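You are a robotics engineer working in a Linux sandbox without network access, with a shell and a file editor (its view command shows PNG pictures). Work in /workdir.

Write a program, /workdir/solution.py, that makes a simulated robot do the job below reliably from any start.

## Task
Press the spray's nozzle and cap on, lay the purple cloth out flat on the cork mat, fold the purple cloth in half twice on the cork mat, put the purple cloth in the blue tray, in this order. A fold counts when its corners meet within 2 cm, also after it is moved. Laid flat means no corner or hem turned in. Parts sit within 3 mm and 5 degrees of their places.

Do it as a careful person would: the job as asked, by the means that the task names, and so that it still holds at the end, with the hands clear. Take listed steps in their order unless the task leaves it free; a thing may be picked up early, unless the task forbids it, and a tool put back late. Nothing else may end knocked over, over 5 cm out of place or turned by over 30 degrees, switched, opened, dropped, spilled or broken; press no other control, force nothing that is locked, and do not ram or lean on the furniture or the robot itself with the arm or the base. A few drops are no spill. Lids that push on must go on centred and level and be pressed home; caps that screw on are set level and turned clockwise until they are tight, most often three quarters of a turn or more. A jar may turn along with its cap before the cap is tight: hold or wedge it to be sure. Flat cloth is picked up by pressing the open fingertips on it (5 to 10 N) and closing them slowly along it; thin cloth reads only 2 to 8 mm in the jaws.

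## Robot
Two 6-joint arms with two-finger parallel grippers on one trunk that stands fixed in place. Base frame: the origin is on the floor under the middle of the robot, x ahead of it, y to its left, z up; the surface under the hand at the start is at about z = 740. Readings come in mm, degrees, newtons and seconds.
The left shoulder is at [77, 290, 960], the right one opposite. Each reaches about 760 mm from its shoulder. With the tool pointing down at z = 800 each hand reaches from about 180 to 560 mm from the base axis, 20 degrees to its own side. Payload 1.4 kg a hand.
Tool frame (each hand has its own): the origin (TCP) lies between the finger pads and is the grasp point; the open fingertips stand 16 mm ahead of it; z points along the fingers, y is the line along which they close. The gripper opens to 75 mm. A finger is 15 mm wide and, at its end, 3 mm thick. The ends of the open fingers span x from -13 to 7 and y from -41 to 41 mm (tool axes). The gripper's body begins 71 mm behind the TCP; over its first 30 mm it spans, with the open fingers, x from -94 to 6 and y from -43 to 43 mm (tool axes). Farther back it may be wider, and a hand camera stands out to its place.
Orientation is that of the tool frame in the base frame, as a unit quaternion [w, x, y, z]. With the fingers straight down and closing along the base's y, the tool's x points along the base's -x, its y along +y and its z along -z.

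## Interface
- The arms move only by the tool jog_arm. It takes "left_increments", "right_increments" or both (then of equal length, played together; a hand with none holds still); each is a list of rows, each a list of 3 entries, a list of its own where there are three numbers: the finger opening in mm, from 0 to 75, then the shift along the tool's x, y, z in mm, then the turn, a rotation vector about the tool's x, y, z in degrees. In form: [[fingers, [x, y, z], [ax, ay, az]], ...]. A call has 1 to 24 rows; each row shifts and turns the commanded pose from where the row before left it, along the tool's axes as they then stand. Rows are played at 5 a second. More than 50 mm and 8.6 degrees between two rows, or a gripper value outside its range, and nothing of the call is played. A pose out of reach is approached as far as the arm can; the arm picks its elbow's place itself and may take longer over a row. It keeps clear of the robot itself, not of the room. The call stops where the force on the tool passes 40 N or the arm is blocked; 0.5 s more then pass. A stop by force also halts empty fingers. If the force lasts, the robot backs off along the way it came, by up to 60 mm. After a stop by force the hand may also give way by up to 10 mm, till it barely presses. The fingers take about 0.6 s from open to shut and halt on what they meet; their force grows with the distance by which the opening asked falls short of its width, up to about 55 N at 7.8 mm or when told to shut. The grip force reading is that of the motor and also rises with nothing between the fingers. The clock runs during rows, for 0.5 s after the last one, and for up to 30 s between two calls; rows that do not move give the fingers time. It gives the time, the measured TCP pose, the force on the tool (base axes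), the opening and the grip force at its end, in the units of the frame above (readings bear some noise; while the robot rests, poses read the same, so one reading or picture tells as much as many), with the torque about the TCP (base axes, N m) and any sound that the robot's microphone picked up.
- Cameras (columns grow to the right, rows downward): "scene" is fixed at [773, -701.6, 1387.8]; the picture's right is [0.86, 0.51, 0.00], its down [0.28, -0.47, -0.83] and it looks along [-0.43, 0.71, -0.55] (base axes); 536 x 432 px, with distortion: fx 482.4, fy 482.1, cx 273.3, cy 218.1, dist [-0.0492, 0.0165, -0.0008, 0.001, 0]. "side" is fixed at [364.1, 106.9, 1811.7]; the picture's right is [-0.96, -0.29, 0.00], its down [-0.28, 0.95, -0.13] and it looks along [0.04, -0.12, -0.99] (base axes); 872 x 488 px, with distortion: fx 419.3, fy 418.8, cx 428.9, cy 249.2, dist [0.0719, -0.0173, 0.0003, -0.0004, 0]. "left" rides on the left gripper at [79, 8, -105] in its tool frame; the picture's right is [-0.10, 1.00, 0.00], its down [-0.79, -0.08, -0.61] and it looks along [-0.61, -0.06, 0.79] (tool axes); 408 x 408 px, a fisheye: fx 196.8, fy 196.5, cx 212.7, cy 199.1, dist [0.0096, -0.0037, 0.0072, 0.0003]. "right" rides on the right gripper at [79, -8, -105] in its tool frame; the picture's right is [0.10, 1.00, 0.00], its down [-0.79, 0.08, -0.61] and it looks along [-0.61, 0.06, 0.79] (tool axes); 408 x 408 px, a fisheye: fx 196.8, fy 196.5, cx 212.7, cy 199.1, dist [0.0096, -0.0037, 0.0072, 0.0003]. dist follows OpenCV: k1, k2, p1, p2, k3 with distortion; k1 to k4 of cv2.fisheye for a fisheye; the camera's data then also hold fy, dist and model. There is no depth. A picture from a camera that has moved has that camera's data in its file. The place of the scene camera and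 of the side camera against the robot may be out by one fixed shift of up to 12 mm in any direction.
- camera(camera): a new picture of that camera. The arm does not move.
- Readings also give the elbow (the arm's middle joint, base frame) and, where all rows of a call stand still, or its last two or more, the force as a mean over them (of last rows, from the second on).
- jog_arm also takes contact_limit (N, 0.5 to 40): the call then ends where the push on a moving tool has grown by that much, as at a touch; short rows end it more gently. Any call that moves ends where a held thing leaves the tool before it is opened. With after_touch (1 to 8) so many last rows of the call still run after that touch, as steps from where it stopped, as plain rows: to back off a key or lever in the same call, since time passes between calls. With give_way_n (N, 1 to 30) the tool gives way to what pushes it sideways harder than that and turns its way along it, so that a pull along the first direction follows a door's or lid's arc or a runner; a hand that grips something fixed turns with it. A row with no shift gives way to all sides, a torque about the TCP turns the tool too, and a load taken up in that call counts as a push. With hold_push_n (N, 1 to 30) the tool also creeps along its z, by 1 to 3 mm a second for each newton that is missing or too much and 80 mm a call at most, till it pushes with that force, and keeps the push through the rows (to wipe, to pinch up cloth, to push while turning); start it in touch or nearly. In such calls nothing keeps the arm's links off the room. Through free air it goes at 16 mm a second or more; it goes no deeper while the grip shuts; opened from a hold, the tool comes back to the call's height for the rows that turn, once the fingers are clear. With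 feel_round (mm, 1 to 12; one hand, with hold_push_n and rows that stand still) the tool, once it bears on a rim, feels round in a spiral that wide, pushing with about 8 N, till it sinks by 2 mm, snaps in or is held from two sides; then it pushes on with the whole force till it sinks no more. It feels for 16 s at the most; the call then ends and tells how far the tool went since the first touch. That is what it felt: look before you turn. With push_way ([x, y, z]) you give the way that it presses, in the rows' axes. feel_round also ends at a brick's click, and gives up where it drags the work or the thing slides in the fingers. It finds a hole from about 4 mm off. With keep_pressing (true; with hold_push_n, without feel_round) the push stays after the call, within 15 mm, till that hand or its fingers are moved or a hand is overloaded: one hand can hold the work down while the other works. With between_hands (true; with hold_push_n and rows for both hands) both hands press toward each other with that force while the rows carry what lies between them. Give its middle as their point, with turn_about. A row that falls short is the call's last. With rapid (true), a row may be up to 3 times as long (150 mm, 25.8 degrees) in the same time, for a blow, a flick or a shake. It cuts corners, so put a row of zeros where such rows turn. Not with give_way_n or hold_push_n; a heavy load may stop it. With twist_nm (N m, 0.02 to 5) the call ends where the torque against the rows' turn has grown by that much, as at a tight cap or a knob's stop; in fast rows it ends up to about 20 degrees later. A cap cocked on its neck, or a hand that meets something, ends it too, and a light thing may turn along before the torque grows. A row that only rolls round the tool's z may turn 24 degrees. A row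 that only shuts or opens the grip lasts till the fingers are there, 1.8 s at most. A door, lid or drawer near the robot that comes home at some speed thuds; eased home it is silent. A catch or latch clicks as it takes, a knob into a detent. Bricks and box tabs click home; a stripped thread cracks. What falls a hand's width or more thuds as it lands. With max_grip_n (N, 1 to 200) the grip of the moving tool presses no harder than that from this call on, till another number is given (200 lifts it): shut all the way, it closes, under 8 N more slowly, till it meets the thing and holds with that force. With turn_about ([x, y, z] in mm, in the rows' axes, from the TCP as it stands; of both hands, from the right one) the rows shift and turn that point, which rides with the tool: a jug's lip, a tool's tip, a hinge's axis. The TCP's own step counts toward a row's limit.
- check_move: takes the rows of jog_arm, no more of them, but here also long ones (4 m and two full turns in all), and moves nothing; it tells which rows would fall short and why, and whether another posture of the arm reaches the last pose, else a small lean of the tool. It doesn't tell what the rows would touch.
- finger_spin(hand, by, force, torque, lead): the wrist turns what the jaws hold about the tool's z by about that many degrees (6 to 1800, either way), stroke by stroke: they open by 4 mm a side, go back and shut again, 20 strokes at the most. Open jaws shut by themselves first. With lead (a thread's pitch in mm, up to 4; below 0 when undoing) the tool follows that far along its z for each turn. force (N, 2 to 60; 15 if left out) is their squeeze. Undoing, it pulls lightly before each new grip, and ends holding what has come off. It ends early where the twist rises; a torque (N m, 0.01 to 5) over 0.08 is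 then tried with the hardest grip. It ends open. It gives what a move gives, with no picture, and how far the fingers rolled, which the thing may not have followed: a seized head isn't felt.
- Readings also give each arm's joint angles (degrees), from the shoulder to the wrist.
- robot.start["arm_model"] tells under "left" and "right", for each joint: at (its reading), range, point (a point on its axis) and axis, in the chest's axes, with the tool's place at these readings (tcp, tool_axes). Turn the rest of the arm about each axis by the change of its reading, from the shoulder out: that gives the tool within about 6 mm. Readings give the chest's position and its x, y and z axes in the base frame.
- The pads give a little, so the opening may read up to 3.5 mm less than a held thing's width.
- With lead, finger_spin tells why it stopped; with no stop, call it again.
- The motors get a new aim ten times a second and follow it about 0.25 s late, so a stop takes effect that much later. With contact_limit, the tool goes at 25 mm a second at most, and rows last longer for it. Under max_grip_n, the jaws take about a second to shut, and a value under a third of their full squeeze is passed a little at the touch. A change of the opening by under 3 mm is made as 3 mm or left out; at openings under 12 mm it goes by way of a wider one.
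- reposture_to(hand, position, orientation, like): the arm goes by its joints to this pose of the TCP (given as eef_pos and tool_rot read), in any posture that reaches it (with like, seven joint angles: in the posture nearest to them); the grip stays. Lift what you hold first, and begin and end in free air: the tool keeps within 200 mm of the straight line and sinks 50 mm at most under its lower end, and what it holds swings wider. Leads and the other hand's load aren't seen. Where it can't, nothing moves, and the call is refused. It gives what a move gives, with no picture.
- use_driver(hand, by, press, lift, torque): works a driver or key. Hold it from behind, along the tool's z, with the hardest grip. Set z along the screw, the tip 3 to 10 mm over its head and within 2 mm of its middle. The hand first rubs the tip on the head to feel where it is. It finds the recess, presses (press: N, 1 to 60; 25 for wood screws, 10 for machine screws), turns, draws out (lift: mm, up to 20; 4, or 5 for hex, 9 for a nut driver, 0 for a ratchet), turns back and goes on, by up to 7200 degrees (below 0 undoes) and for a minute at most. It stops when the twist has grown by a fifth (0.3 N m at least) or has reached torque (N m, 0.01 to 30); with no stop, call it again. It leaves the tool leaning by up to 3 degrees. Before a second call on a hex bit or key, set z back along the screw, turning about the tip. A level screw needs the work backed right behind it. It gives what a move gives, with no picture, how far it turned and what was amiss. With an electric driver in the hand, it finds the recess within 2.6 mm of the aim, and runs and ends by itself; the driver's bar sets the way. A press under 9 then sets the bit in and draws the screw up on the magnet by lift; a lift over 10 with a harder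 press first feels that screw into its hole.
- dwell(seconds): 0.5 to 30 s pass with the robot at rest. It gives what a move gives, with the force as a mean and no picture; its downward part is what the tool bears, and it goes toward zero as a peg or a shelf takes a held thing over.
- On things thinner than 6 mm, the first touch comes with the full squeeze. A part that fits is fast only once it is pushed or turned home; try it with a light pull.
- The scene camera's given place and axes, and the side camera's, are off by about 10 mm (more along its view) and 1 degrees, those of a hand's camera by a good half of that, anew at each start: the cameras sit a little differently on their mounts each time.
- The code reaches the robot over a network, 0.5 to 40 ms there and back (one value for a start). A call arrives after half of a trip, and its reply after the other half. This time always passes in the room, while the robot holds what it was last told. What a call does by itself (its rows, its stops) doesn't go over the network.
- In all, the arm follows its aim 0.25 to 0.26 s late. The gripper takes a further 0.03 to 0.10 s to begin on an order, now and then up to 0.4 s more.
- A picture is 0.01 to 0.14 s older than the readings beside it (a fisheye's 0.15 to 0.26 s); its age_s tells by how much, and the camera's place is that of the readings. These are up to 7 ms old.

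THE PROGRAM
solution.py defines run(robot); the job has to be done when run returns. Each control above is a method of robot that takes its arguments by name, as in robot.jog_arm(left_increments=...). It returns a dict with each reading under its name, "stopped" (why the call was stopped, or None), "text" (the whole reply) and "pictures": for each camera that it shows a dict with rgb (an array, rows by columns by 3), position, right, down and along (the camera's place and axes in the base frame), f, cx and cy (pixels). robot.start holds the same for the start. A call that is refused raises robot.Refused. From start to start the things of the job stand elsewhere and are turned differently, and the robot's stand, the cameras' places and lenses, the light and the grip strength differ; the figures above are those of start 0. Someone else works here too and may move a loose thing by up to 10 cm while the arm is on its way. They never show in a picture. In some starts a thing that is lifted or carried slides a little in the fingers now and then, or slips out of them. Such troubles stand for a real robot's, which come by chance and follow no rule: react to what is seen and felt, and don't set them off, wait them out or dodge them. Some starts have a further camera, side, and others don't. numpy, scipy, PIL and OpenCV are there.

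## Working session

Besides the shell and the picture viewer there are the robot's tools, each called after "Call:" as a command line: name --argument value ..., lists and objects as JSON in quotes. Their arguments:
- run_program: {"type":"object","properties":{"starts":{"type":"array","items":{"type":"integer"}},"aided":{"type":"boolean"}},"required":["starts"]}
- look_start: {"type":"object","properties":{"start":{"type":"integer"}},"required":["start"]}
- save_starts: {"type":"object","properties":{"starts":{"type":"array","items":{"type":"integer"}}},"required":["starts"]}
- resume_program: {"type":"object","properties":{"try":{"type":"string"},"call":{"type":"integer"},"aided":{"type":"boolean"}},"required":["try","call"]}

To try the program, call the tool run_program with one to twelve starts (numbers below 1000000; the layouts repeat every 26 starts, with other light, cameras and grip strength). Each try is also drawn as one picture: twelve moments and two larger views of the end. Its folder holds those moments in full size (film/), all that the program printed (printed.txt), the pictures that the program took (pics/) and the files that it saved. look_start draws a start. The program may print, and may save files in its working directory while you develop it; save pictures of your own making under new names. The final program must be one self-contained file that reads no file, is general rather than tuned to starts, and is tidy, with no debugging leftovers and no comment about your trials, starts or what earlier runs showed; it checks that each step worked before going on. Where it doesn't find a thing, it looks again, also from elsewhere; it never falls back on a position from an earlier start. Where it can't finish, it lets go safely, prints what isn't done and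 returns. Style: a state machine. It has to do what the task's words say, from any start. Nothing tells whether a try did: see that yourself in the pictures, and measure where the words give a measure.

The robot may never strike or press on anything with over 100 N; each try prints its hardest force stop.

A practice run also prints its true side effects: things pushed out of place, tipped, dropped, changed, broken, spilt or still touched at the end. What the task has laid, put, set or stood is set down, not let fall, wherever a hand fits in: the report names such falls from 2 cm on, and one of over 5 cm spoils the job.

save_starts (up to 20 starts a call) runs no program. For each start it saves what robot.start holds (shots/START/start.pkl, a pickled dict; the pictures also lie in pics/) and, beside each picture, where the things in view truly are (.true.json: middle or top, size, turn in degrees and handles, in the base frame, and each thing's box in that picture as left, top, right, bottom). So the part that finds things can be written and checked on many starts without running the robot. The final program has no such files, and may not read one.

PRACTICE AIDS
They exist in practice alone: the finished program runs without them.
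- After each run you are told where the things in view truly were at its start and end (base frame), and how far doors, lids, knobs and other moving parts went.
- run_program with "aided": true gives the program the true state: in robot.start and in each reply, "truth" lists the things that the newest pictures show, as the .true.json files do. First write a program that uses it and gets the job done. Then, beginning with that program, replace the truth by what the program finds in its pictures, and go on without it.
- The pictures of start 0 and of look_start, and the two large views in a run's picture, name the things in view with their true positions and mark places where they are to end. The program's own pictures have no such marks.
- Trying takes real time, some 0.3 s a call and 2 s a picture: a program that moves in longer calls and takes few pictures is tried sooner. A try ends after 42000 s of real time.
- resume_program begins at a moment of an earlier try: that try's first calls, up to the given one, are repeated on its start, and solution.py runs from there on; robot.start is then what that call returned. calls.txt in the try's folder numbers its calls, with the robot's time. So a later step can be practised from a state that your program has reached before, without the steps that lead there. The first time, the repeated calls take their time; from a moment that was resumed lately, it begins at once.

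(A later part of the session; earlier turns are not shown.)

```bash
cd /workdir; cat src/fold.py
```

```text
# ---------------------------------------------------------------- folding and stowing
# For a fold, corners are taken by their edges, led over an arc and laid on the other corners.

class Hold:
    """A corner of the cloth, from which one edge runs along a way and the other to a side.

    To take it, one finger pins the cloth at some depth while the other rakes the edge that lies across the way toward it."""

    OUTSIDE, INSET = 10.0, 14.0

    def __init__(self, quad, way, side, depth):
        axis = np.abs(unit(quad.ways) @ way).argmax() % 2
        line = unit(quad.ways[axis] - quad.ways[axis + 2])
        self.way = line * np.sign(line @ way)
        self.side = np.cross(UP, self.way) * np.sign(np.cross(UP, self.way) @ side)
        self.corner, self.depth = quad.corners[(quad.corners @ (self.way + self.side)).argmin()], depth

    @property
    def pin(self):
        return self.corner + self.way * self.depth + self.side * self.INSET

    def grid(self, onward, aside):
        """Points on the mat at distances from the corner; rows run along the way."""
        return at_height(self.corner, MAT_Z + 2.0) + onward[:, None, None] * self.way + aside[None, :, None] * self.side

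    def sight(self, views, sideways=True):
        """Put the corner where views show it."""
        steps = np.arange(-70.0, 90.0)
        grid = self.grid(steps, steps)
        cloth, ground = (np.max([view.sample(kind(view.image), grid) for view in views], axis=0) for kind in (purple, bare))
        patches = blobs(ndimage.binary_opening((cloth > 0.5) & (ground < 0.5), iterations=2), 600)
        if not patches:
            raise Failed("the cloth's corner is not to be seen")
        cells = np.argwhere(patches[0])
        tip, edges = cells[cells.sum(1).argmin()], []
        for axis in (0, 1):
            lines = np.arange(tip[1 - axis] + 6, min(tip[1 - axis] + 30, len(steps)))
            edges.append(np.median(patches[0].argmax(axis)[lines]) if len(lines) else tip[axis])
        onward, aside = (tip + edges) / 2.0 + steps[0] - 0.5
        self.corner = self.corner + onward * self.way + aside * self.side * sideways
        tag(views[-1], 'corner'); log('   corner', ints([onward, aside]), at_corner(self))


def rake_postures(holds):
    """Postures with level jaws that close along the holds' ways."""
    tilts = np.arange(-35.0, 56.0, 2.5)
    options = {arm: np.vstack([tool_axes(np.full_like(tilts, heading(hold.way) + turn), tilts) for turn in (-90.0, 90.0)])
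               for arm, hold in holds.items()}
    costs = {arm: np.tile((tilts - 12.0) ** 2 / 40.0, 2) + 0.2 * np.abs(wrap(heading(-options[arm][..., 0]) - outward(arm, hold.pin)))
             for arm, hold in holds.items()}
    spots = {arm: hold.pin - hold.way * hold.depth * 0.7 for arm, hold in holds.items()}
    postures, cost = best_postures(spots, options, costs, (0.0, 60.0))
    if cost > 1000.0:
        raise Failed("the cloth's corners are out of reach")
    return spots, postures


def rake(rig, holds, postures, dip, push, clear=14.0, lead=2.0):
    """Press the fingertips down, the raking one a dip lower, and shut the jaws toward the pins.

    The hand leads against the finger's friction, and presses less as the jaws come together."""
    def pose(arm, opening, height, ahead=0.0, share=1.0):
        way = holds[arm].way
        axes = from_rotvec(np.cross(way, UP) * np.degrees(share * dip / max(opening, 16.0))) @ postures[arm]
        return tip_pose(holds[arm].pin + way * (ahead - opening / 2.0) + UP * (height - dip / 2.0), axes)

    def command(arm, goal, force):
        give = arm.kin.deflection(arm.q, arm.LINK_GIVE + arm.MOTOR_GIVE) * -force
        (point, axes), (aim, aim_axes) = hovers[arm], arm.aimed
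        return goal[0] + aim - point + give[:3], from_rotvec(give[3:]) @ aim_axes @ axes.T @ goal[1]

    first = max(hold.depth + hold.OUTSIDE for hold in holds.values())
    hovers = {arm: pose(arm, first, clear) for arm in holds}
    rig.play({arm: path(arm.aimed, hovers[arm], 15.0) + [None] for arm in holds}, dict.fromkeys(holds, [first]))
    for _ in range(2):
        settle(rig, hovers)
    rows = [(first, height, 0.0, 1.0, push * share) for height, share in zip([7.0] + [2.0] * 5, (0.0, 0.0, 0.5, 1.0, 1.0, 1.0))]
    for k, opening in enumerate(np.linspace(first, SHUT, 10)[1:]):
        share = np.interp(opening, (4.0, 16.0), (0.25, 1.0))
        rows.append((opening, 2.0, lead * min(k + 1, 3) * share, share, push * share))
    rig.play({arm: [command(arm, pose(arm, *row[:4]), row[4]) for row in rows] + [None] * 3 for arm in holds},
             dict.fromkeys(holds, [row[0] for row in rows]), exact=True, max_grip_n=200.0)
    log('   rake', [(arm.side[0], h.depth, yt(postures[arm]), ints(rot(2, -heading(h.way)) @ (tip_of(arm.pose) - h.pin)), arm.width, round(arm.force[2])) for arm, h in holds.items()])


def take(rig, seen, holds, layers=1):
    """Look at corners from close by, take them and lift them a little. A hand that gets nothing tries again, farther in."""
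    empty = holds
    for views in (seen.views, [], []):
        spots, postures = rake_postures(empty)
        for arm, view in hover(rig, seen, spots, postures).items():
            holds[arm].sight(views + [view], bool(views))
        rake(rig, empty, postures, PAR['dips'][layers - 1], PAR['pushes'][layers - 1], lead=PAR['leads'][layers - 1])
        rig.play({arm: path(arm.pose, (arm.point + UP * 14.0 + hold.way * PAR['slack'][layers - 1], arm.axes)) for arm, hold in empty.items()})
        held('taken', holds)
        empty = {arm: hold for arm, hold in holds.items() if arm not in holding(rig)}
        if not empty:
            return
        for arm, hold in empty.items():
            arm.fingers(30.0, 3)
            hold.depth += 4.0
    raise Failed("the fingers did not get the cloth")


def let_fall(rig, ways, opening, heights=(0.0, 0.0), sweep=0.0):
    """Open the jaws forward along ways, level them, and sweep on, so that the rear finger lays the held edges over.

    The heights, over the mat, are that of the sweep and the least for the front finger."""
    plans = {}
    for arm, way in ways.items():
        start, first = tip_of(arm.aimed), arm.aimed[1]
        front = first[:, 1] * np.sign(first[:, 1] @ way)
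        lean = -np.degrees(np.arcsin(front[2]))
        rows = [(width, 0.0, 0.0) for width in np.linspace(SHUT, opening, 5)[1:]] + [(opening, share, 0.0) for share in (0.25, 0.5, 0.75, 1.0)]
        rows += [(opening, 1.0, onward) for onward in np.linspace(0.0, sweep, 7)[1:]] * (sweep > 0.0)
        plans[arm] = []
        for width, share, onward in rows:
            turn = leaning(np.eye(3), way, -share * np.clip(lean, 0.0, 33.0))
            reach = turn @ front * width
            rear = max(start[2] + share * (MAT_Z + heights[0] - start[2]) * (sweep > 0.0), MAT_Z + heights[1] - reach[2])
            plans[arm].append(tip_pose(at_height(start, rear) + way * onward + reach / 2.0, turn @ first))
    rig.play(plans, dict.fromkeys(ways, [row[0] for row in rows]))
    rise(rig, list(ways), UP * 50.0)


def put_back(rig, arm, hold):
    """Lay a corner down where it was taken."""
    rig.play({arm: path(arm.aimed, tip_pose(hold.pin + UP * 10.0, arm.aimed[1]), 12.0)})
    let_fall(rig, {arm: -hold.way}, 24.0)
    lying('put', {arm: hold})


def take_pair(rig, seen, hold):
    """Take two corners that lie on each other with the right hand. The left hand's camera shows if the lower one stays behind."""
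    arm = rig.right
    for _ in range(4):
        take(rig, seen, {arm: hold}, 2)
        rise(rig, [arm], UP * 30.0 + hold.way * PAR['slack'][2])
        glide(rig, {rig.left: (hold.corner + vec(-60.0, 200.0, 190.0), tool_axes(-50.0, 15.0))})
        view, spots = rig.left.glimpse(), hold.grid(np.arange(14.0, 36.0), np.arange(6.0, 26.0))
        cloth, ground = (np.mean(view.sample(kind(view.image), spots) > 0.5) for kind in (purple, bare))
        lying('far', {arm: Hold(Quad(seen), -hold.way, hold.side, 0.)}, False); tag(view, 'under'); log('   under', round(float(cloth), 2), round(float(ground), 2)); held('lifted', {arm: hold})
        if arm in holding(rig) and ground >= cloth:
            return
        put_back(rig, arm, hold)
        hold.depth += PAR['more2']
    raise Failed("the fingers did not get both layers")


def leaning(axes, way, degrees):
    """A posture leaned so that the hand's body leads along a way."""
    return from_rotvec(np.cross(UP, way) * degrees) @ axes


def fold_away(rig, holds, goals, pull):
    """Draw the cloth nearer by its held near corners, and lay these on the far ones."""
    def go(starts, ends, stages, step=16.0):
        """Stages are shares of the ways from starts to ends, heights and leans."""
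        carry(rig, {arm: [starts[arm] + (ends[arm] - starts[arm]) * share + UP * height for share, height, _ in stages] for arm in holds},
              {arm: [leaning(postures[arm], -back, lean) for *_, lean in stages] for arm in holds}, step)

    def ends():
        return {arm: goal.pin - goal.way * PAR['overs'][0] for arm, goal in goals.items()}

    postures = {arm: tool_axes(heading(-arm.axes[:, 0]), 12.0) for arm in holds}
    first = {arm: at_height(tip_of(arm.pose), MAT_Z) for arm in holds}
    back = -sum(hold.way for hold in holds.values()) / 2.0
    level = np.clip(min(point[0] for point in first.values()) - 235.0, 0.0, pull)
    starts, top = {arm: point + back * level for arm, point in first.items()}, max(22.0, np.sqrt((pull - level) * 330.0))
    go(first, starts, [(0.03, 22.0, 0.0), (0.35, 22.0, 0.0), (0.7, 22.0, 0.0), (1.0, 22.0, 0.0), (1.0, top, 0.0)], 14.0)
    for goal in goals.values():
        goal.corner = goal.corner + back * max(pull - 15.0, 0.0)
    held('pulled', holds); lying('far', goals, False)
    go(starts, ends(), [(0.04, max(35.0, top), 0.0), (0.2, max(70.0, top), 0.0), (0.42, max(115.0, top), 0.0), (0.6, 98.0, 0.0), (0.74, 70.0, 0.0)])
    for arm, goal in goals.items():
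        goal.sight([arm.glimpse()])
    height, lean = PAR['hx'], PAR['lean1']
    go(starts, ends(), [(0.9, height + 22.0, lean), (1.0, height, lean)], 10.0)
    settle(rig, {arm: tip_pose(end + UP * height, arm.aimed[1]) for arm, end in ends().items()})
    lying('down', goals, False)
    let_fall(rig, {arm: -goal.way for arm, goal in goals.items()}, *PAR['fall1'])
    lying('laid', goals)


def fold_across(rig, hold, goal):
    """Lay the held end of the once folded cloth on its other end.

    The hand swings low and wide about the loose end of the new crease, so that the rest of the flap rolls over after it.
    A stage is the hand's bearing from there, its height, its distance against that at the start, and its turn, lean and added tilt."""
    arm = rig.right
    start, end = at_height(tip_of(arm.pose), MAT_Z), goal.pin - goal.way * PAR['overs'][1]
    first, middle = np.degrees(np.arcsin(-arm.axes[2, 0])), (start + end) / 2.0
    leans = np.arange(PAR['lean2'], -11.0, -5.0)
    last = np.array([leaning(tool_axes(heading(hold.way) + 90.0, first - 15.0), hold.way, lean) for lean in leans])
    most = leans[(strain(arm, *tip_pose(end + UP * 14.0, last)) + np.arange(len(leans)) * 10.0).argmin()]
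    log('   lean', most)
    for stages in PAR['arc2']:
        points, postures = [], []
        for bearing, height, share, turn, lean, tilt in stages:
            level = np.sqrt(share ** 2 - (max(height - 14.0, 0.0) / norm(start - middle)) ** 2)
            points.append(middle + rot(2, bearing) @ (start - middle) * level + UP * height)
            postures.append(rot(2, turn) @ leaning(tool_axes(heading(hold.way) + 90.0, first + tilt), hold.way, min(lean, most)))
        carry(rig, {arm: points}, {arm: postures}, 13.0)
        both('arc', arm, hold, goal, postures[-1])
    settle(rig, {arm: tip_pose(points[-1], arm.aimed[1])})
    lying('down', {arm: goal}, False)
    let_fall(rig, {arm: hold.way}, *PAR['fall2'])
    lying('laid', {arm: goal})


def crease_postures(tips, way, tilt, further=()):
    """Postures for pinching at spots with the jaws closing exactly along a way."""
    postures, cost = pinch_postures({arm: (tip, way, *further) for arm, tip in tips.items()}, 3.0, tilt)
    if cost > 1000.0:
        raise Failed("the cloth's middle is out of reach")
    return {arm: rot(2, wrap(2.0 * (heading(way) - heading(axes[:, 1]))) / 2.0) @ axes for arm, axes in postures.items()}


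def over_tray(rig, sights):
    """Views by the left hand's camera from places (x, y from the mat's middle) and yaws, one after the other."""
    for x, y, yaw in sights:
        pose = vec(min(rig.mat.centre[0], 500.0) + x, rig.mat.centre[1] + y, 1000.0), tool_axes(yaw, 35.0)
        glide(rig, {rig.left: pose, rig.right: home(rig.right)}, {rig.left: [OPEN]})
        yield rig.left.look()


def find_tray(rig):
    """Place the tray by the left hand's camera and the fixed ones, from as many places as it takes."""
    views = [view for view in map(rig.look, rig.fixed) if view.placed]
    for view in over_tray(rig, [(0.0, 260.0, 15.0), (-60.0, 300.0, 0.0), (20.0, 150.0, 40.0)]):
        views.append(view)
        tray = Tray.find([view], rig.mat) or Tray.find(views, rig.mat)
        if tray is not None:
            return tray
    raise Failed("the tray is not to be seen")


def pinch_crease(rig, seen, arm, offset):
    """Take the twice folded cloth by its last crease, at an offset from the middle toward the loose end. Returns the way that it faces.

    One finger pins the cloth while the other rakes the crease toward it."""
    quad, inside, outside = Quad(seen), PAR['in3'], 12.0
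    if PAR['how3'] == 'rake':
        hold = Hold(quad, along(-90.0), along(180.0), inside)
        hold.INSET = 73.0 - offset
        spots, postures = rake_postures({arm: hold})
        hover(rig, seen, spots, postures)
        rake(rig, {arm: hold}, postures, 3.5, 11.0, 24.0)
        check_grip(rig, [arm], inside + outside)
        stack('rake', arm)
        return -hold.way
    side = np.cross(quad.ways, UP)[:, 1].argmax()
    way, spot = unit(np.cross(quad.ways[side], UP)), quad.corners[side] + quad.ways[side] / 2.0 - offset * unit(quad.ways[side])
    tips = {arm: seen.points[norm(seen.points - spot).argmin()] - way * (inside - outside) / 2.0}
    postures = {arm: tool_axes(heading(way) - 90.0, 25.0)}
    if strain(arm, *tip_pose(tips[arm], postures[arm])) > 1000.0:
        postures = crease_postures(tips, way, 25.0)
    hover(rig, seen, tips, postures)
    lower(rig, tips, postures, inside + outside, 22.0, 2)
    stroke(rig, {arm: -way * (inside + outside) / 2.0}, (inside + outside, SHUT), 8.0)
    check_grip(rig, [arm], inside + outside)
    stack('rake', arm)
    return way


def tow(rig, arm, way, offset):
    """Draw the folded cloth, low and crease first, over the tray's rim, and lay it down inside.

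    Held off its middle, it trails at a slant. The hand sets out and arrives along that slant, so that the cloth ends square in the tray."""
    slant = rot(2, -np.degrees(np.arctan2(offset, 62.0)))
    lane, end = slant @ rig.tray.axes[:, 1], rig.tray.centre + rig.tray.axes @ vec(offset - 16.0, 62.0, 0.0)
    start, rim = tip_of(arm.aimed), end - lane * 165.0
    t = np.linspace(0.0, 1.0, 9)[1:, None]
    curve = (1 - t) ** 3 * start + 3 * t * (1 - t) ** 2 * (start + slant @ way * 30.0) + 3 * t ** 2 * (1 - t) * (rim - lane * 60.0) + t ** 3 * rim
    points = [at_height(point, MAT_Z + height) for point, height in zip(curve, PAR['h3'])]
    points += [end - lane * short + UP * height for short, height in PAR['prof3']]
    yaws = heading(np.vstack([slant @ way, np.diff([start] + points, axis=0)]) @ slant) - 90.0
    yaws = ndimage.gaussian_filter1d(yaws, 1.5, mode="nearest")[1:]
    wishes = [leaning(tool_axes(0.7 * yaw, np.clip((norm((point - arm.kin.base)[:2]) - 470.0) / 4.2, 25.0, 52.0)), way, PAR['lean3'])
              for point, yaw in zip(points, yaws)]
    for part in (slice(0, 4), slice(4, 8), slice(8, 10), slice(10, 12)):
        carry(rig, {arm: points[part]}, {arm: wishes[part]}, 14.0)
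        stack('tow', arm)
    let_fall(rig, {arm: rig.tray.axes[:, 1]}, *PAR['fall3'])
    stack('free', arm)


def eye_on(rig, point, bearing, elevation, distance=170.0):
    """A view of a point from as near as a hand's camera gets to a bearing and an elevation, or None."""
    options = []
    for arm in rig.arms:
        mount = arm.model.camera_mount()[0]
        for turn, more, farther in ((0, 0, 0), (-15, 0, 0), (15, 0, 0), (0, 15, 0), (0, 0, 60), (-30, 0, 40), (30, 0, 40), (0, 15, 90)):
            way = along(bearing + turn) * np.cos(np.radians(elevation + more)) + UP * np.sin(np.radians(elevation + more))
            points, sight = point + way * (distance + farther) - POSTURES @ mount, -way @ POSTURES
            cost = strain(arm, points, POSTURES, (0.0, -30.0)) + abs(turn) + more + 0.3 * farther + 0.1 * np.abs(TILTS - 20.0)
            cost += 40.0 * np.abs(sight[:, 1]) + 1000.0 * ((sight[:, 0] < -0.45) | (sight[:, 0] > 0.2) | (sight[:, 2] < 0.7))
            options.append((cost.min(), arm, points[cost.argmin()], POSTURES[cost.argmin()]))
    cost, arm, *pose = min(options, key=lambda option: option[0])
    if cost > 1000.0:
        return None
    glide(rig, {each: pose if each is arm else home(each) for each in rig.arms}, {arm: [OPEN]})
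    return arm.look()
```

```bash
cd /workdir; cat src/job.py src/main.py
```

```text
# ---------------------------------------------------------------- the job

class Job:
    """The state machine. Each state does one step, checks it and returns the next state."""

    # Places over the mat's middle (x, y outward, z) and postures (yaw, tilt, lean) from which a hand sees the mat.
    SIGHTS = [(-80, 250, 250, -20, 0, 0), (-20, 150, 200, -60, 15, 0), (40, 130, 185, 20, 25, 10), (-60, 110, 130, -90, -15, 10),
              (-60, 120, 230, 40, -10, -15), (60, 200, 220, -30, 35, 0), (-110, 170, 185, -30, 10, -20)]
    # Places (x, y from the mat's middle) and postures (yaw, tilt) from which the right hand sees the spray's parts.
    LOOKOUTS = [(-150, -230, -15, 0), (-40, -330, 35, 20), (0, -150, -45, 20), (60, -200, -10, 35), (-100, -100, 0, 10),
                (-100, -380, 60, -5), (-140, -140, -70, -15)]

    def __init__(self, robot):
        self.rig = Rig(robot)
        self.left, self.right = self.rig.arms
        self.loose = [Nozzle, Cap]
        self.bottle = self.part = self.seen = self.hold = self.goal = None
        self.held_last, self.areas = [], []
        self.visits, self.recheck = {}, self.locate_tray

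    def count(self, name, most):
        """Count one more go at something, and give up if there have been too many."""
        self.visits[name] = self.visits.get(name, 0) + 1
        if self.visits[name] > most:
            raise GiveUp(f"{name} did not work in {most} goes")
        return self.visits[name]

    def calibrate(self):
        """Find the mat, and fit both arms' models and the fixed cameras to it."""
        rig = self.rig
        self.count("finding the mat", 3)
        rig.mat = Mat.find([View(rig.picture(name)) for name in rig.fixed])
        if rig.mat is None:
            raise Failed("the mat is not to be seen")
        middle = vec(np.clip(rig.mat.centre[0], 420.0, 470.0), *rig.mat.centre[1:])
        glide(rig, {arm: home(arm) for arm in rig.arms}, {arm: [OPEN] for arm in rig.arms})
        for arm in rig.arms:
            side = arm.kin.sign
            for x, y, z, yaw, tilt, lean in self.SIGHTS:
                pose = middle + vec(x, side * y, z), tool_axes(side * yaw, tilt, side * lean)
                if arm.margin(*pose) > 2.0:
                    glide(rig, {arm: pose})
                    arm.look()
            glide(rig, {arm: home(arm)})
            if len(arm.model.poses) < 4:
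                raise Failed(f"the {arm.side} hand's camera does not show the mat")
        return self.find_parts

    def find_parts(self):
        """Look over the bench for the bottle and the loose parts."""
        rig, arm, kind = self.rig, self.right, self.loose[0]
        go = self.count(f"putting the {kind.name} on", 9)
        views = [rig.look("scene")]
        views = views if rig.fixed["scene"] is not None else []
        wanted = [each for each in (Cap, Bottle, Nozzle) if each in self.loose + [Bottle] and not isinstance(arm.held, each)]
        rig.posts = {}
        for x, y, yaw, tilt in self.LOOKOUTS:
            pose = vec(max(min(rig.mat.centre[0], 500.0) + x, 290.0), rig.mat.centre[1] + y, 985.0), tool_axes(yaw, tilt)
            if strain(arm, *pose) < 1000.0:
                glide(rig, {arm: pose}, None if arm.held else {arm: [OPEN]})
                views.append(arm.look())
            if len(views) > 3:
                found = {}
                for each in wanted:
                    found[each] = each.find(views, rig.mat, [part for part in found.values() if part])
                if all(found.values()):
                    break
        st('found', 'bottle', 'nozzle', 'cap')
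        rig.posts = {part.name: part.post for part in found.values() if part}
        if found[Bottle] is None:
            raise Failed("the bottle is not to be seen standing on the bench")
        self.bottle, self.part = found[Bottle], found.get(kind)
        self.bottle.orient(views)
        return self.push_part if arm.held else self.inspect_part if self.part else self.check_part

    def inspect_part(self):
        """See from close by how the part rests."""
        arm, part, views = self.right, self.part, []
        out = outward(arm, part.centre)
        for turn in (-35.0, 35.0, None, 90.0, -90.0):
            turn = wrap(2.0 * (heading(self.part.axis) - out)) / 2.0 if turn is None else turn
            views.append(peek(arm, part.centre, out + turn))
            if len(views) > 1:
                self.part = type(part).rested(views, self.rig.mat, part.centre, (3.5, 1.5, 0.5, 0.2))
                log('   inspect', self.part.centre, self.part.axis, [round(self.part.agreement(view), 2) for view in views])
                st('seen', part.name)
                if max(self.part.agreement(view) for view in views[-2:]) < 0.6:
                    raise Failed(f"the {part.name} is not where it was seen")
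                if self.part.orient(views):
                    self.rig.posts[part.name] = self.part.post
                    return self.take_part if self.part.axis[2] < -0.7 else self.turn_part
        raise Failed(f"the {part.name}'s open end is not to be seen")

    def turn_part(self):
        self.count(f"standing the {self.part.name} up", 8)
        self.part = turn_over(self.right, self.part)
        return self.inspect_part

    def take_part(self):
        """Pick the standing part up with a tilt of the hand that also suits the push."""
        arm, part = self.right, self.part
        picks = grasp_poses(arm, part, FINE)[1] + 0.1 * np.abs(wrap(FINE_YAWS - outward(arm, part.centre)))
        puts = pressing_costs(arm, self.bottle, part.seat + part.hold, FINE)
        costs = picks + puts.reshape(-1, 72).min(1).repeat(72) + np.abs(FINE_TILTS - 10.0)
        log('   take', yt(FINE[costs.argmin()]), costs.min(), picks[costs.argmin()])
        awkward = costs.min() > puts.min() + 100.0 or FINE_TILTS[costs.argmin()] > max(FINE_TILTS[puts.argmin()], 10.0) + 6.0
        if awkward and norm(part.centre - free_spot(self.rig, part)) > 80.0:
            self.count(f"fetching the {part.name}", 4)
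            grasp(arm, part, FINE[(picks + np.abs(FINE_TILTS - 10.0)).argmin()])
            self.part = type(part)(put_aside(arm) + UP * part.height)
            return self.inspect_part
        grasp(arm, part, FINE[costs.argmin()])
        return self.push_part

    def push_part(self):
        if not push_on(self.right, self.bottle):
            put_aside(self.right)
            raise Failed("the part did not go on the bottle")
        let_go(self.right)
        return self.check_part

    def check_part(self):
        """Measure how high the part sits on the bottle."""
        arm, bottle, kind = self.right, self.bottle, self.loose[0]
        views = [peek(arm, bottle.foot + UP * 80.0, outward(arm, bottle.centre) + turn) for turn in (55.0, -55.0)]
        bottle.fit(views, (3.0, 1.0, 0.3, 0.1))
        self.rig.posts["bottle"] = bottle.post
        seat = bottle.foot + UP * (kind.seat + kind.length / 2)
        part = kind(seat + UP * 8.0, -UP).fit(views, (3.5, 1.0, 0.3, 0.1), [UP])
        proud = part.centre[2] - seat[2]
        log('RESULT', kind.name, part.centre - seat, [round(each.agreement(view), 2) for view in views for each in (part, bottle)])
        st('end', kind.name, 'bottle')
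        if max(part.agreement(view) for view in views) < 0.45:
            raise Failed(f"the {kind.name} is not on the bottle")
        if proud > 1.8 and self.count(f"pressing the {kind.name} home", 99) <= 3:
            press_home(arm, bottle, kind)
            return self.check_part
        if proud > 3.0:
            raise GiveUp(f"the {kind.name} sits {proud:.0f} mm too high")
        self.loose.pop(0)
        return self.find_parts if self.loose else self.locate_tray

    def locate_tray(self):
        self.count("finding the tray", 4)
        self.rig.tray = find_tray(self.rig)
        return self.look_at_cloth

    def shun_bottle(self, margin):
        place, radius, top = self.bottle.post
        self.rig.posts = {"bottle": (place, radius + margin, top + margin / 2.0 - Cap.length),
                          "cap": (place, Cap.radius + margin, top + margin / 2.0)}

    def on_mat(self, points):
        return (np.abs(self.rig.mat.local(points)) < MAT_HALF + 2.0).all()

    def look_at_cloth(self):
        """Tell from the cloth's outline whether it lies flat on the mat, or else how to open it further."""
        self.count("laying the cloth flat", 70)
        self.recheck = self.look_at_cloth
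        self.shun_bottle(22.0)
        seen = self.seen = survey(self.rig)
        quad = Quad(seen)
        show(seen, quad, 'look')
        leeway = min(sum(area > 0.9 for area in self.areas), 3)
        straight = quad.sides.min() > SIDE - 20.0 - leeway and max(quad.gaps.max(), quad.wobble) < 12.5 + leeway
        if straight and seen.area > 0.928 - 0.003 * leeway and self.on_mat(quad.corners):
            self.held_last, self.areas = [], []
            return self.fold_first
        self.areas.append(seen.area)
        stuck = len(self.areas) > 4 and max(self.areas[-4:]) < min(max(self.areas[:-4]) + 0.03, 0.88)
        away = np.abs(self.rig.mat.local(seen.centre)).max() > 170.0
        return self.fetch_cloth if stuck or away else self.spread_cloth

    def fetch_cloth(self):
        """Bring the cloth to the mat with one hand, which also shakes its folds out."""
        self.held_last, self.areas = [], []
        fetch(self.rig, self.seen, sorted(self.seen.corners, key=lambda corner: norm(corner.point - self.rig.mat.centre) + corner.angle))
        return self.look_at_cloth

    def spread_cloth(self):
        """Spread the cloth from two corners. While it stays doubled, pinch farther in, which takes the upper layer alone."""
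        doubled = len(self.areas) > 1 and self.areas[-1] < min(self.areas[-2] + 0.05, 0.72)
        draw('spread')
        if self.seen.area > 0.66 and not doubled:
            return self.spread_from(self.seen.corners, *PAR['fine'])
        return self.spread_from(self.seen.corners, 46.0 if doubled else 26.0, 44.0)

    def spread_from(self, corners, depth, opening):
        grips = choose_grips(self.rig, self.seen, corners, self.held_last, depth)
        if grips is None:
            return self.fetch_cloth
        unlike, tips, postures = grips
        mark(tips, unlike)
        self.held_last = list(tips.values())
        self.held_last = spread(self.rig, self.seen, tips, postures, opening)
        return self.look_at_cloth

    def fold_first(self):
        """Fold the near edge onto the far one, and leave the strip at the near side of the mat."""
        rig, quad = self.rig, Quad(self.seen)
        self.count("folding the cloth", 14)
        before(); draw('fold1')
        self.shun_bottle(8.0)
        bottom = Hold(quad, along(-90.0), along(180.0), PAR['pre'])
        if PAR['pre'] and strain(self.left, *tip_pose(bottom.pin, tool_axes(0.0, 35.0))) < 1000.0:
            take(rig, self.seen, {self.left: bottom})
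            put_back(rig, self.left, bottom)
        holds = {arm: Hold(quad, along(0.0), along(-90.0 * arm.kin.sign), PAR['depth1']) for arm in rig.arms}
        take(rig, self.seen, holds)
        goals = {arm: Hold(quad, along(180.0), hold.side, hold.depth) for arm, hold in holds.items()}
        fold_away(rig, holds, goals, max(quad.corners[:, 0].max() - strip_edge(rig), 0.0))
        return self.check_first

    def check_first(self):
        """Where one half juts out beyond the other, the outline is wider or longer than half the cloth."""
        self.recheck = self.check_first
        self.seen = survey(self.rig)
        quad = Quad(self.seen)
        show(self.seen, quad, 'fold1')
        short, long = np.sort(quad.sides).reshape(2, 2)
        if not (self.on_mat(quad.corners) and 135.0 < short[0] and short[1] < PAR['short'] and SIDE - 14.0 < long[0] and long[1] < SIDE + PAR['long']):
            return self.start_over("the first fold's corners do not meet", self.open_strip)
        return self.take_end

    def open_strip(self):
        """Spread the once folded cloth from the corners of its upper half."""
        return self.spread_from([corner for corner in self.seen.corners if corner.point[0] > self.seen.centre[0]], 36.0, 44.0)

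    def open_square(self):
        """Shake the twice folded cloth out from the loose corner of its top layer."""
        loose = along(-45.0)
        fetch(self.rig, self.seen, sorted(self.seen.corners, key=lambda corner: -corner.point @ loose), 42.0)
        return self.look_at_cloth

    def take_end(self):
        """Take the strip's left end by its loose corners."""
        draw('fold2')
        self.hold, self.goal = (Hold(Quad(self.seen), along(way), along(180.0), PAR['depth2']) for way in (-90.0, 90.0))
        self.goal.sight(self.seen.views)
        take_pair(self.rig, self.seen, self.hold)
        self.goal.depth = self.hold.depth
        return self.fold_second

    def fold_second(self):
        """Fold the strip's left end onto its right one."""
        fold_across(self.rig, self.hold, self.goal)
        return self.check_second

    def neat(self, quad):
        """Whether an outline is that of four layers with their corners together."""
        return 128.0 < quad.sides.min() and quad.sides.max() < PAR['quarter']

    def check_second(self):
        self.recheck = self.check_second
        self.seen = survey(self.rig)
        quad = Quad(self.seen)
        show(self.seen, quad, 'fold2')
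        if not (self.on_mat(quad.corners) and self.neat(quad)):
            return self.start_over("the second fold's corners do not meet", self.open_square)
        return self.stow_cloth

    def stow_cloth(self):
        rig = self.rig
        self.count("putting the cloth in the tray", 10)
        rig.tray = find_tray(rig)
        draw('stow')
        offset = np.clip(750.0 - rig.tray.centre[0], 15.0, PAR['g3'])
        tow(rig, self.left, pinch_crease(rig, self.seen, self.left, offset), offset)
        return self.check_tray

    def check_tray(self):
        """See that the cloth lies inside the tray and is still folded."""
        rig = self.rig
        self.recheck = self.check_tray
        views = list(over_tray(rig, [(30.0, 230.0, 25.0), (20.0, 370.0, -10.0)]))
        seen = outline_in(views, self.seen.plan, Tray.FLOOR + 3.0)
        if seen is None:
            return self.start_over("the cloth is not in the tray", self.look_at_cloth)
        self.seen = seen
        quad = Quad(seen)
        show(seen, quad, 'tray')
        if np.abs(rig.tray.local(seen.points)).max() > Tray.HALF + 4.0 or not self.neat(quad):
            return self.start_over("the cloth does not lie folded in the tray", self.open_square)
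        return self.finish

    def start_over(self, reason, state):
        print(f"{reason}: laying it out again")
        self.held_last, self.areas, self.recheck = [], [], self.look_at_cloth
        return state

    def finish(self):
        glide(self.rig, {arm: home(arm) for arm in self.rig.arms})
        print("The nozzle and the cap are on, and the cloth lies in the tray, folded twice.")

    def recover(self):
        """Get the hands clear after a step that did not work, and start again from what is to be seen."""
        rig = self.rig
        if rig.mat is None:
            return self.calibrate
        if not self.loose:
            self.put_cloth_down()
        for arm in rig.arms:
            if arm.held is None and arm.width < 30.0:
                arm.fingers(arm.width + 20.0, 3)
            if arm.point[2] < 940.0:
                arm.move(at_height(arm.point, min(arm.point[2] + 100.0, 950.0)), arm.axes, step=15.0)
        return self.find_parts if self.loose else self.recheck

    def put_cloth_down(self):
        """Lay down a cloth that is still held."""
        arms = holding(self.rig)
        if len(arms) == 2:
            self.rig.play({arm: path(arm.aimed, tip_pose(at_height(tip_of(arm.aimed), MAT_Z + 25.0), arm.aimed[1]), 20.0) for arm in arms})
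            release(self.rig, arms)
        elif arms:
            other = self.left if arms[0] is self.right else self.right
            glide(self.rig, {other: home(other)}, {other: [OPEN]})
            drape(self.rig, arms[0])

    def stand_down(self, reason):
        """Let go of everything safely and tell what is left undone."""
        try:
            if self.right.held is not None:
                put_aside(self.right)
            self.recover()
        except (Failed, self.rig.robot.Refused) as trouble:
            print(f"The hands could not be got clear: {trouble}")
        undone = [f"the {kind.name} is not on" for kind in self.loose] + ["the cloth does not lie folded twice in the tray"]
        print(f"Not done: {', '.join(undone)} ({reason}).")


def run(robot):
    job = Job(robot)
    state = job.calibrate
    try:
        while state is not None:
            try:
                state = state()
            except (Failed, robot.Refused) as trouble:
                print(f"{state.__name__}: {trouble}")
                job.count("recovering", 60)
                state = job.recover
    except GiveUp as reason:
        job.stand_down(reason)
```

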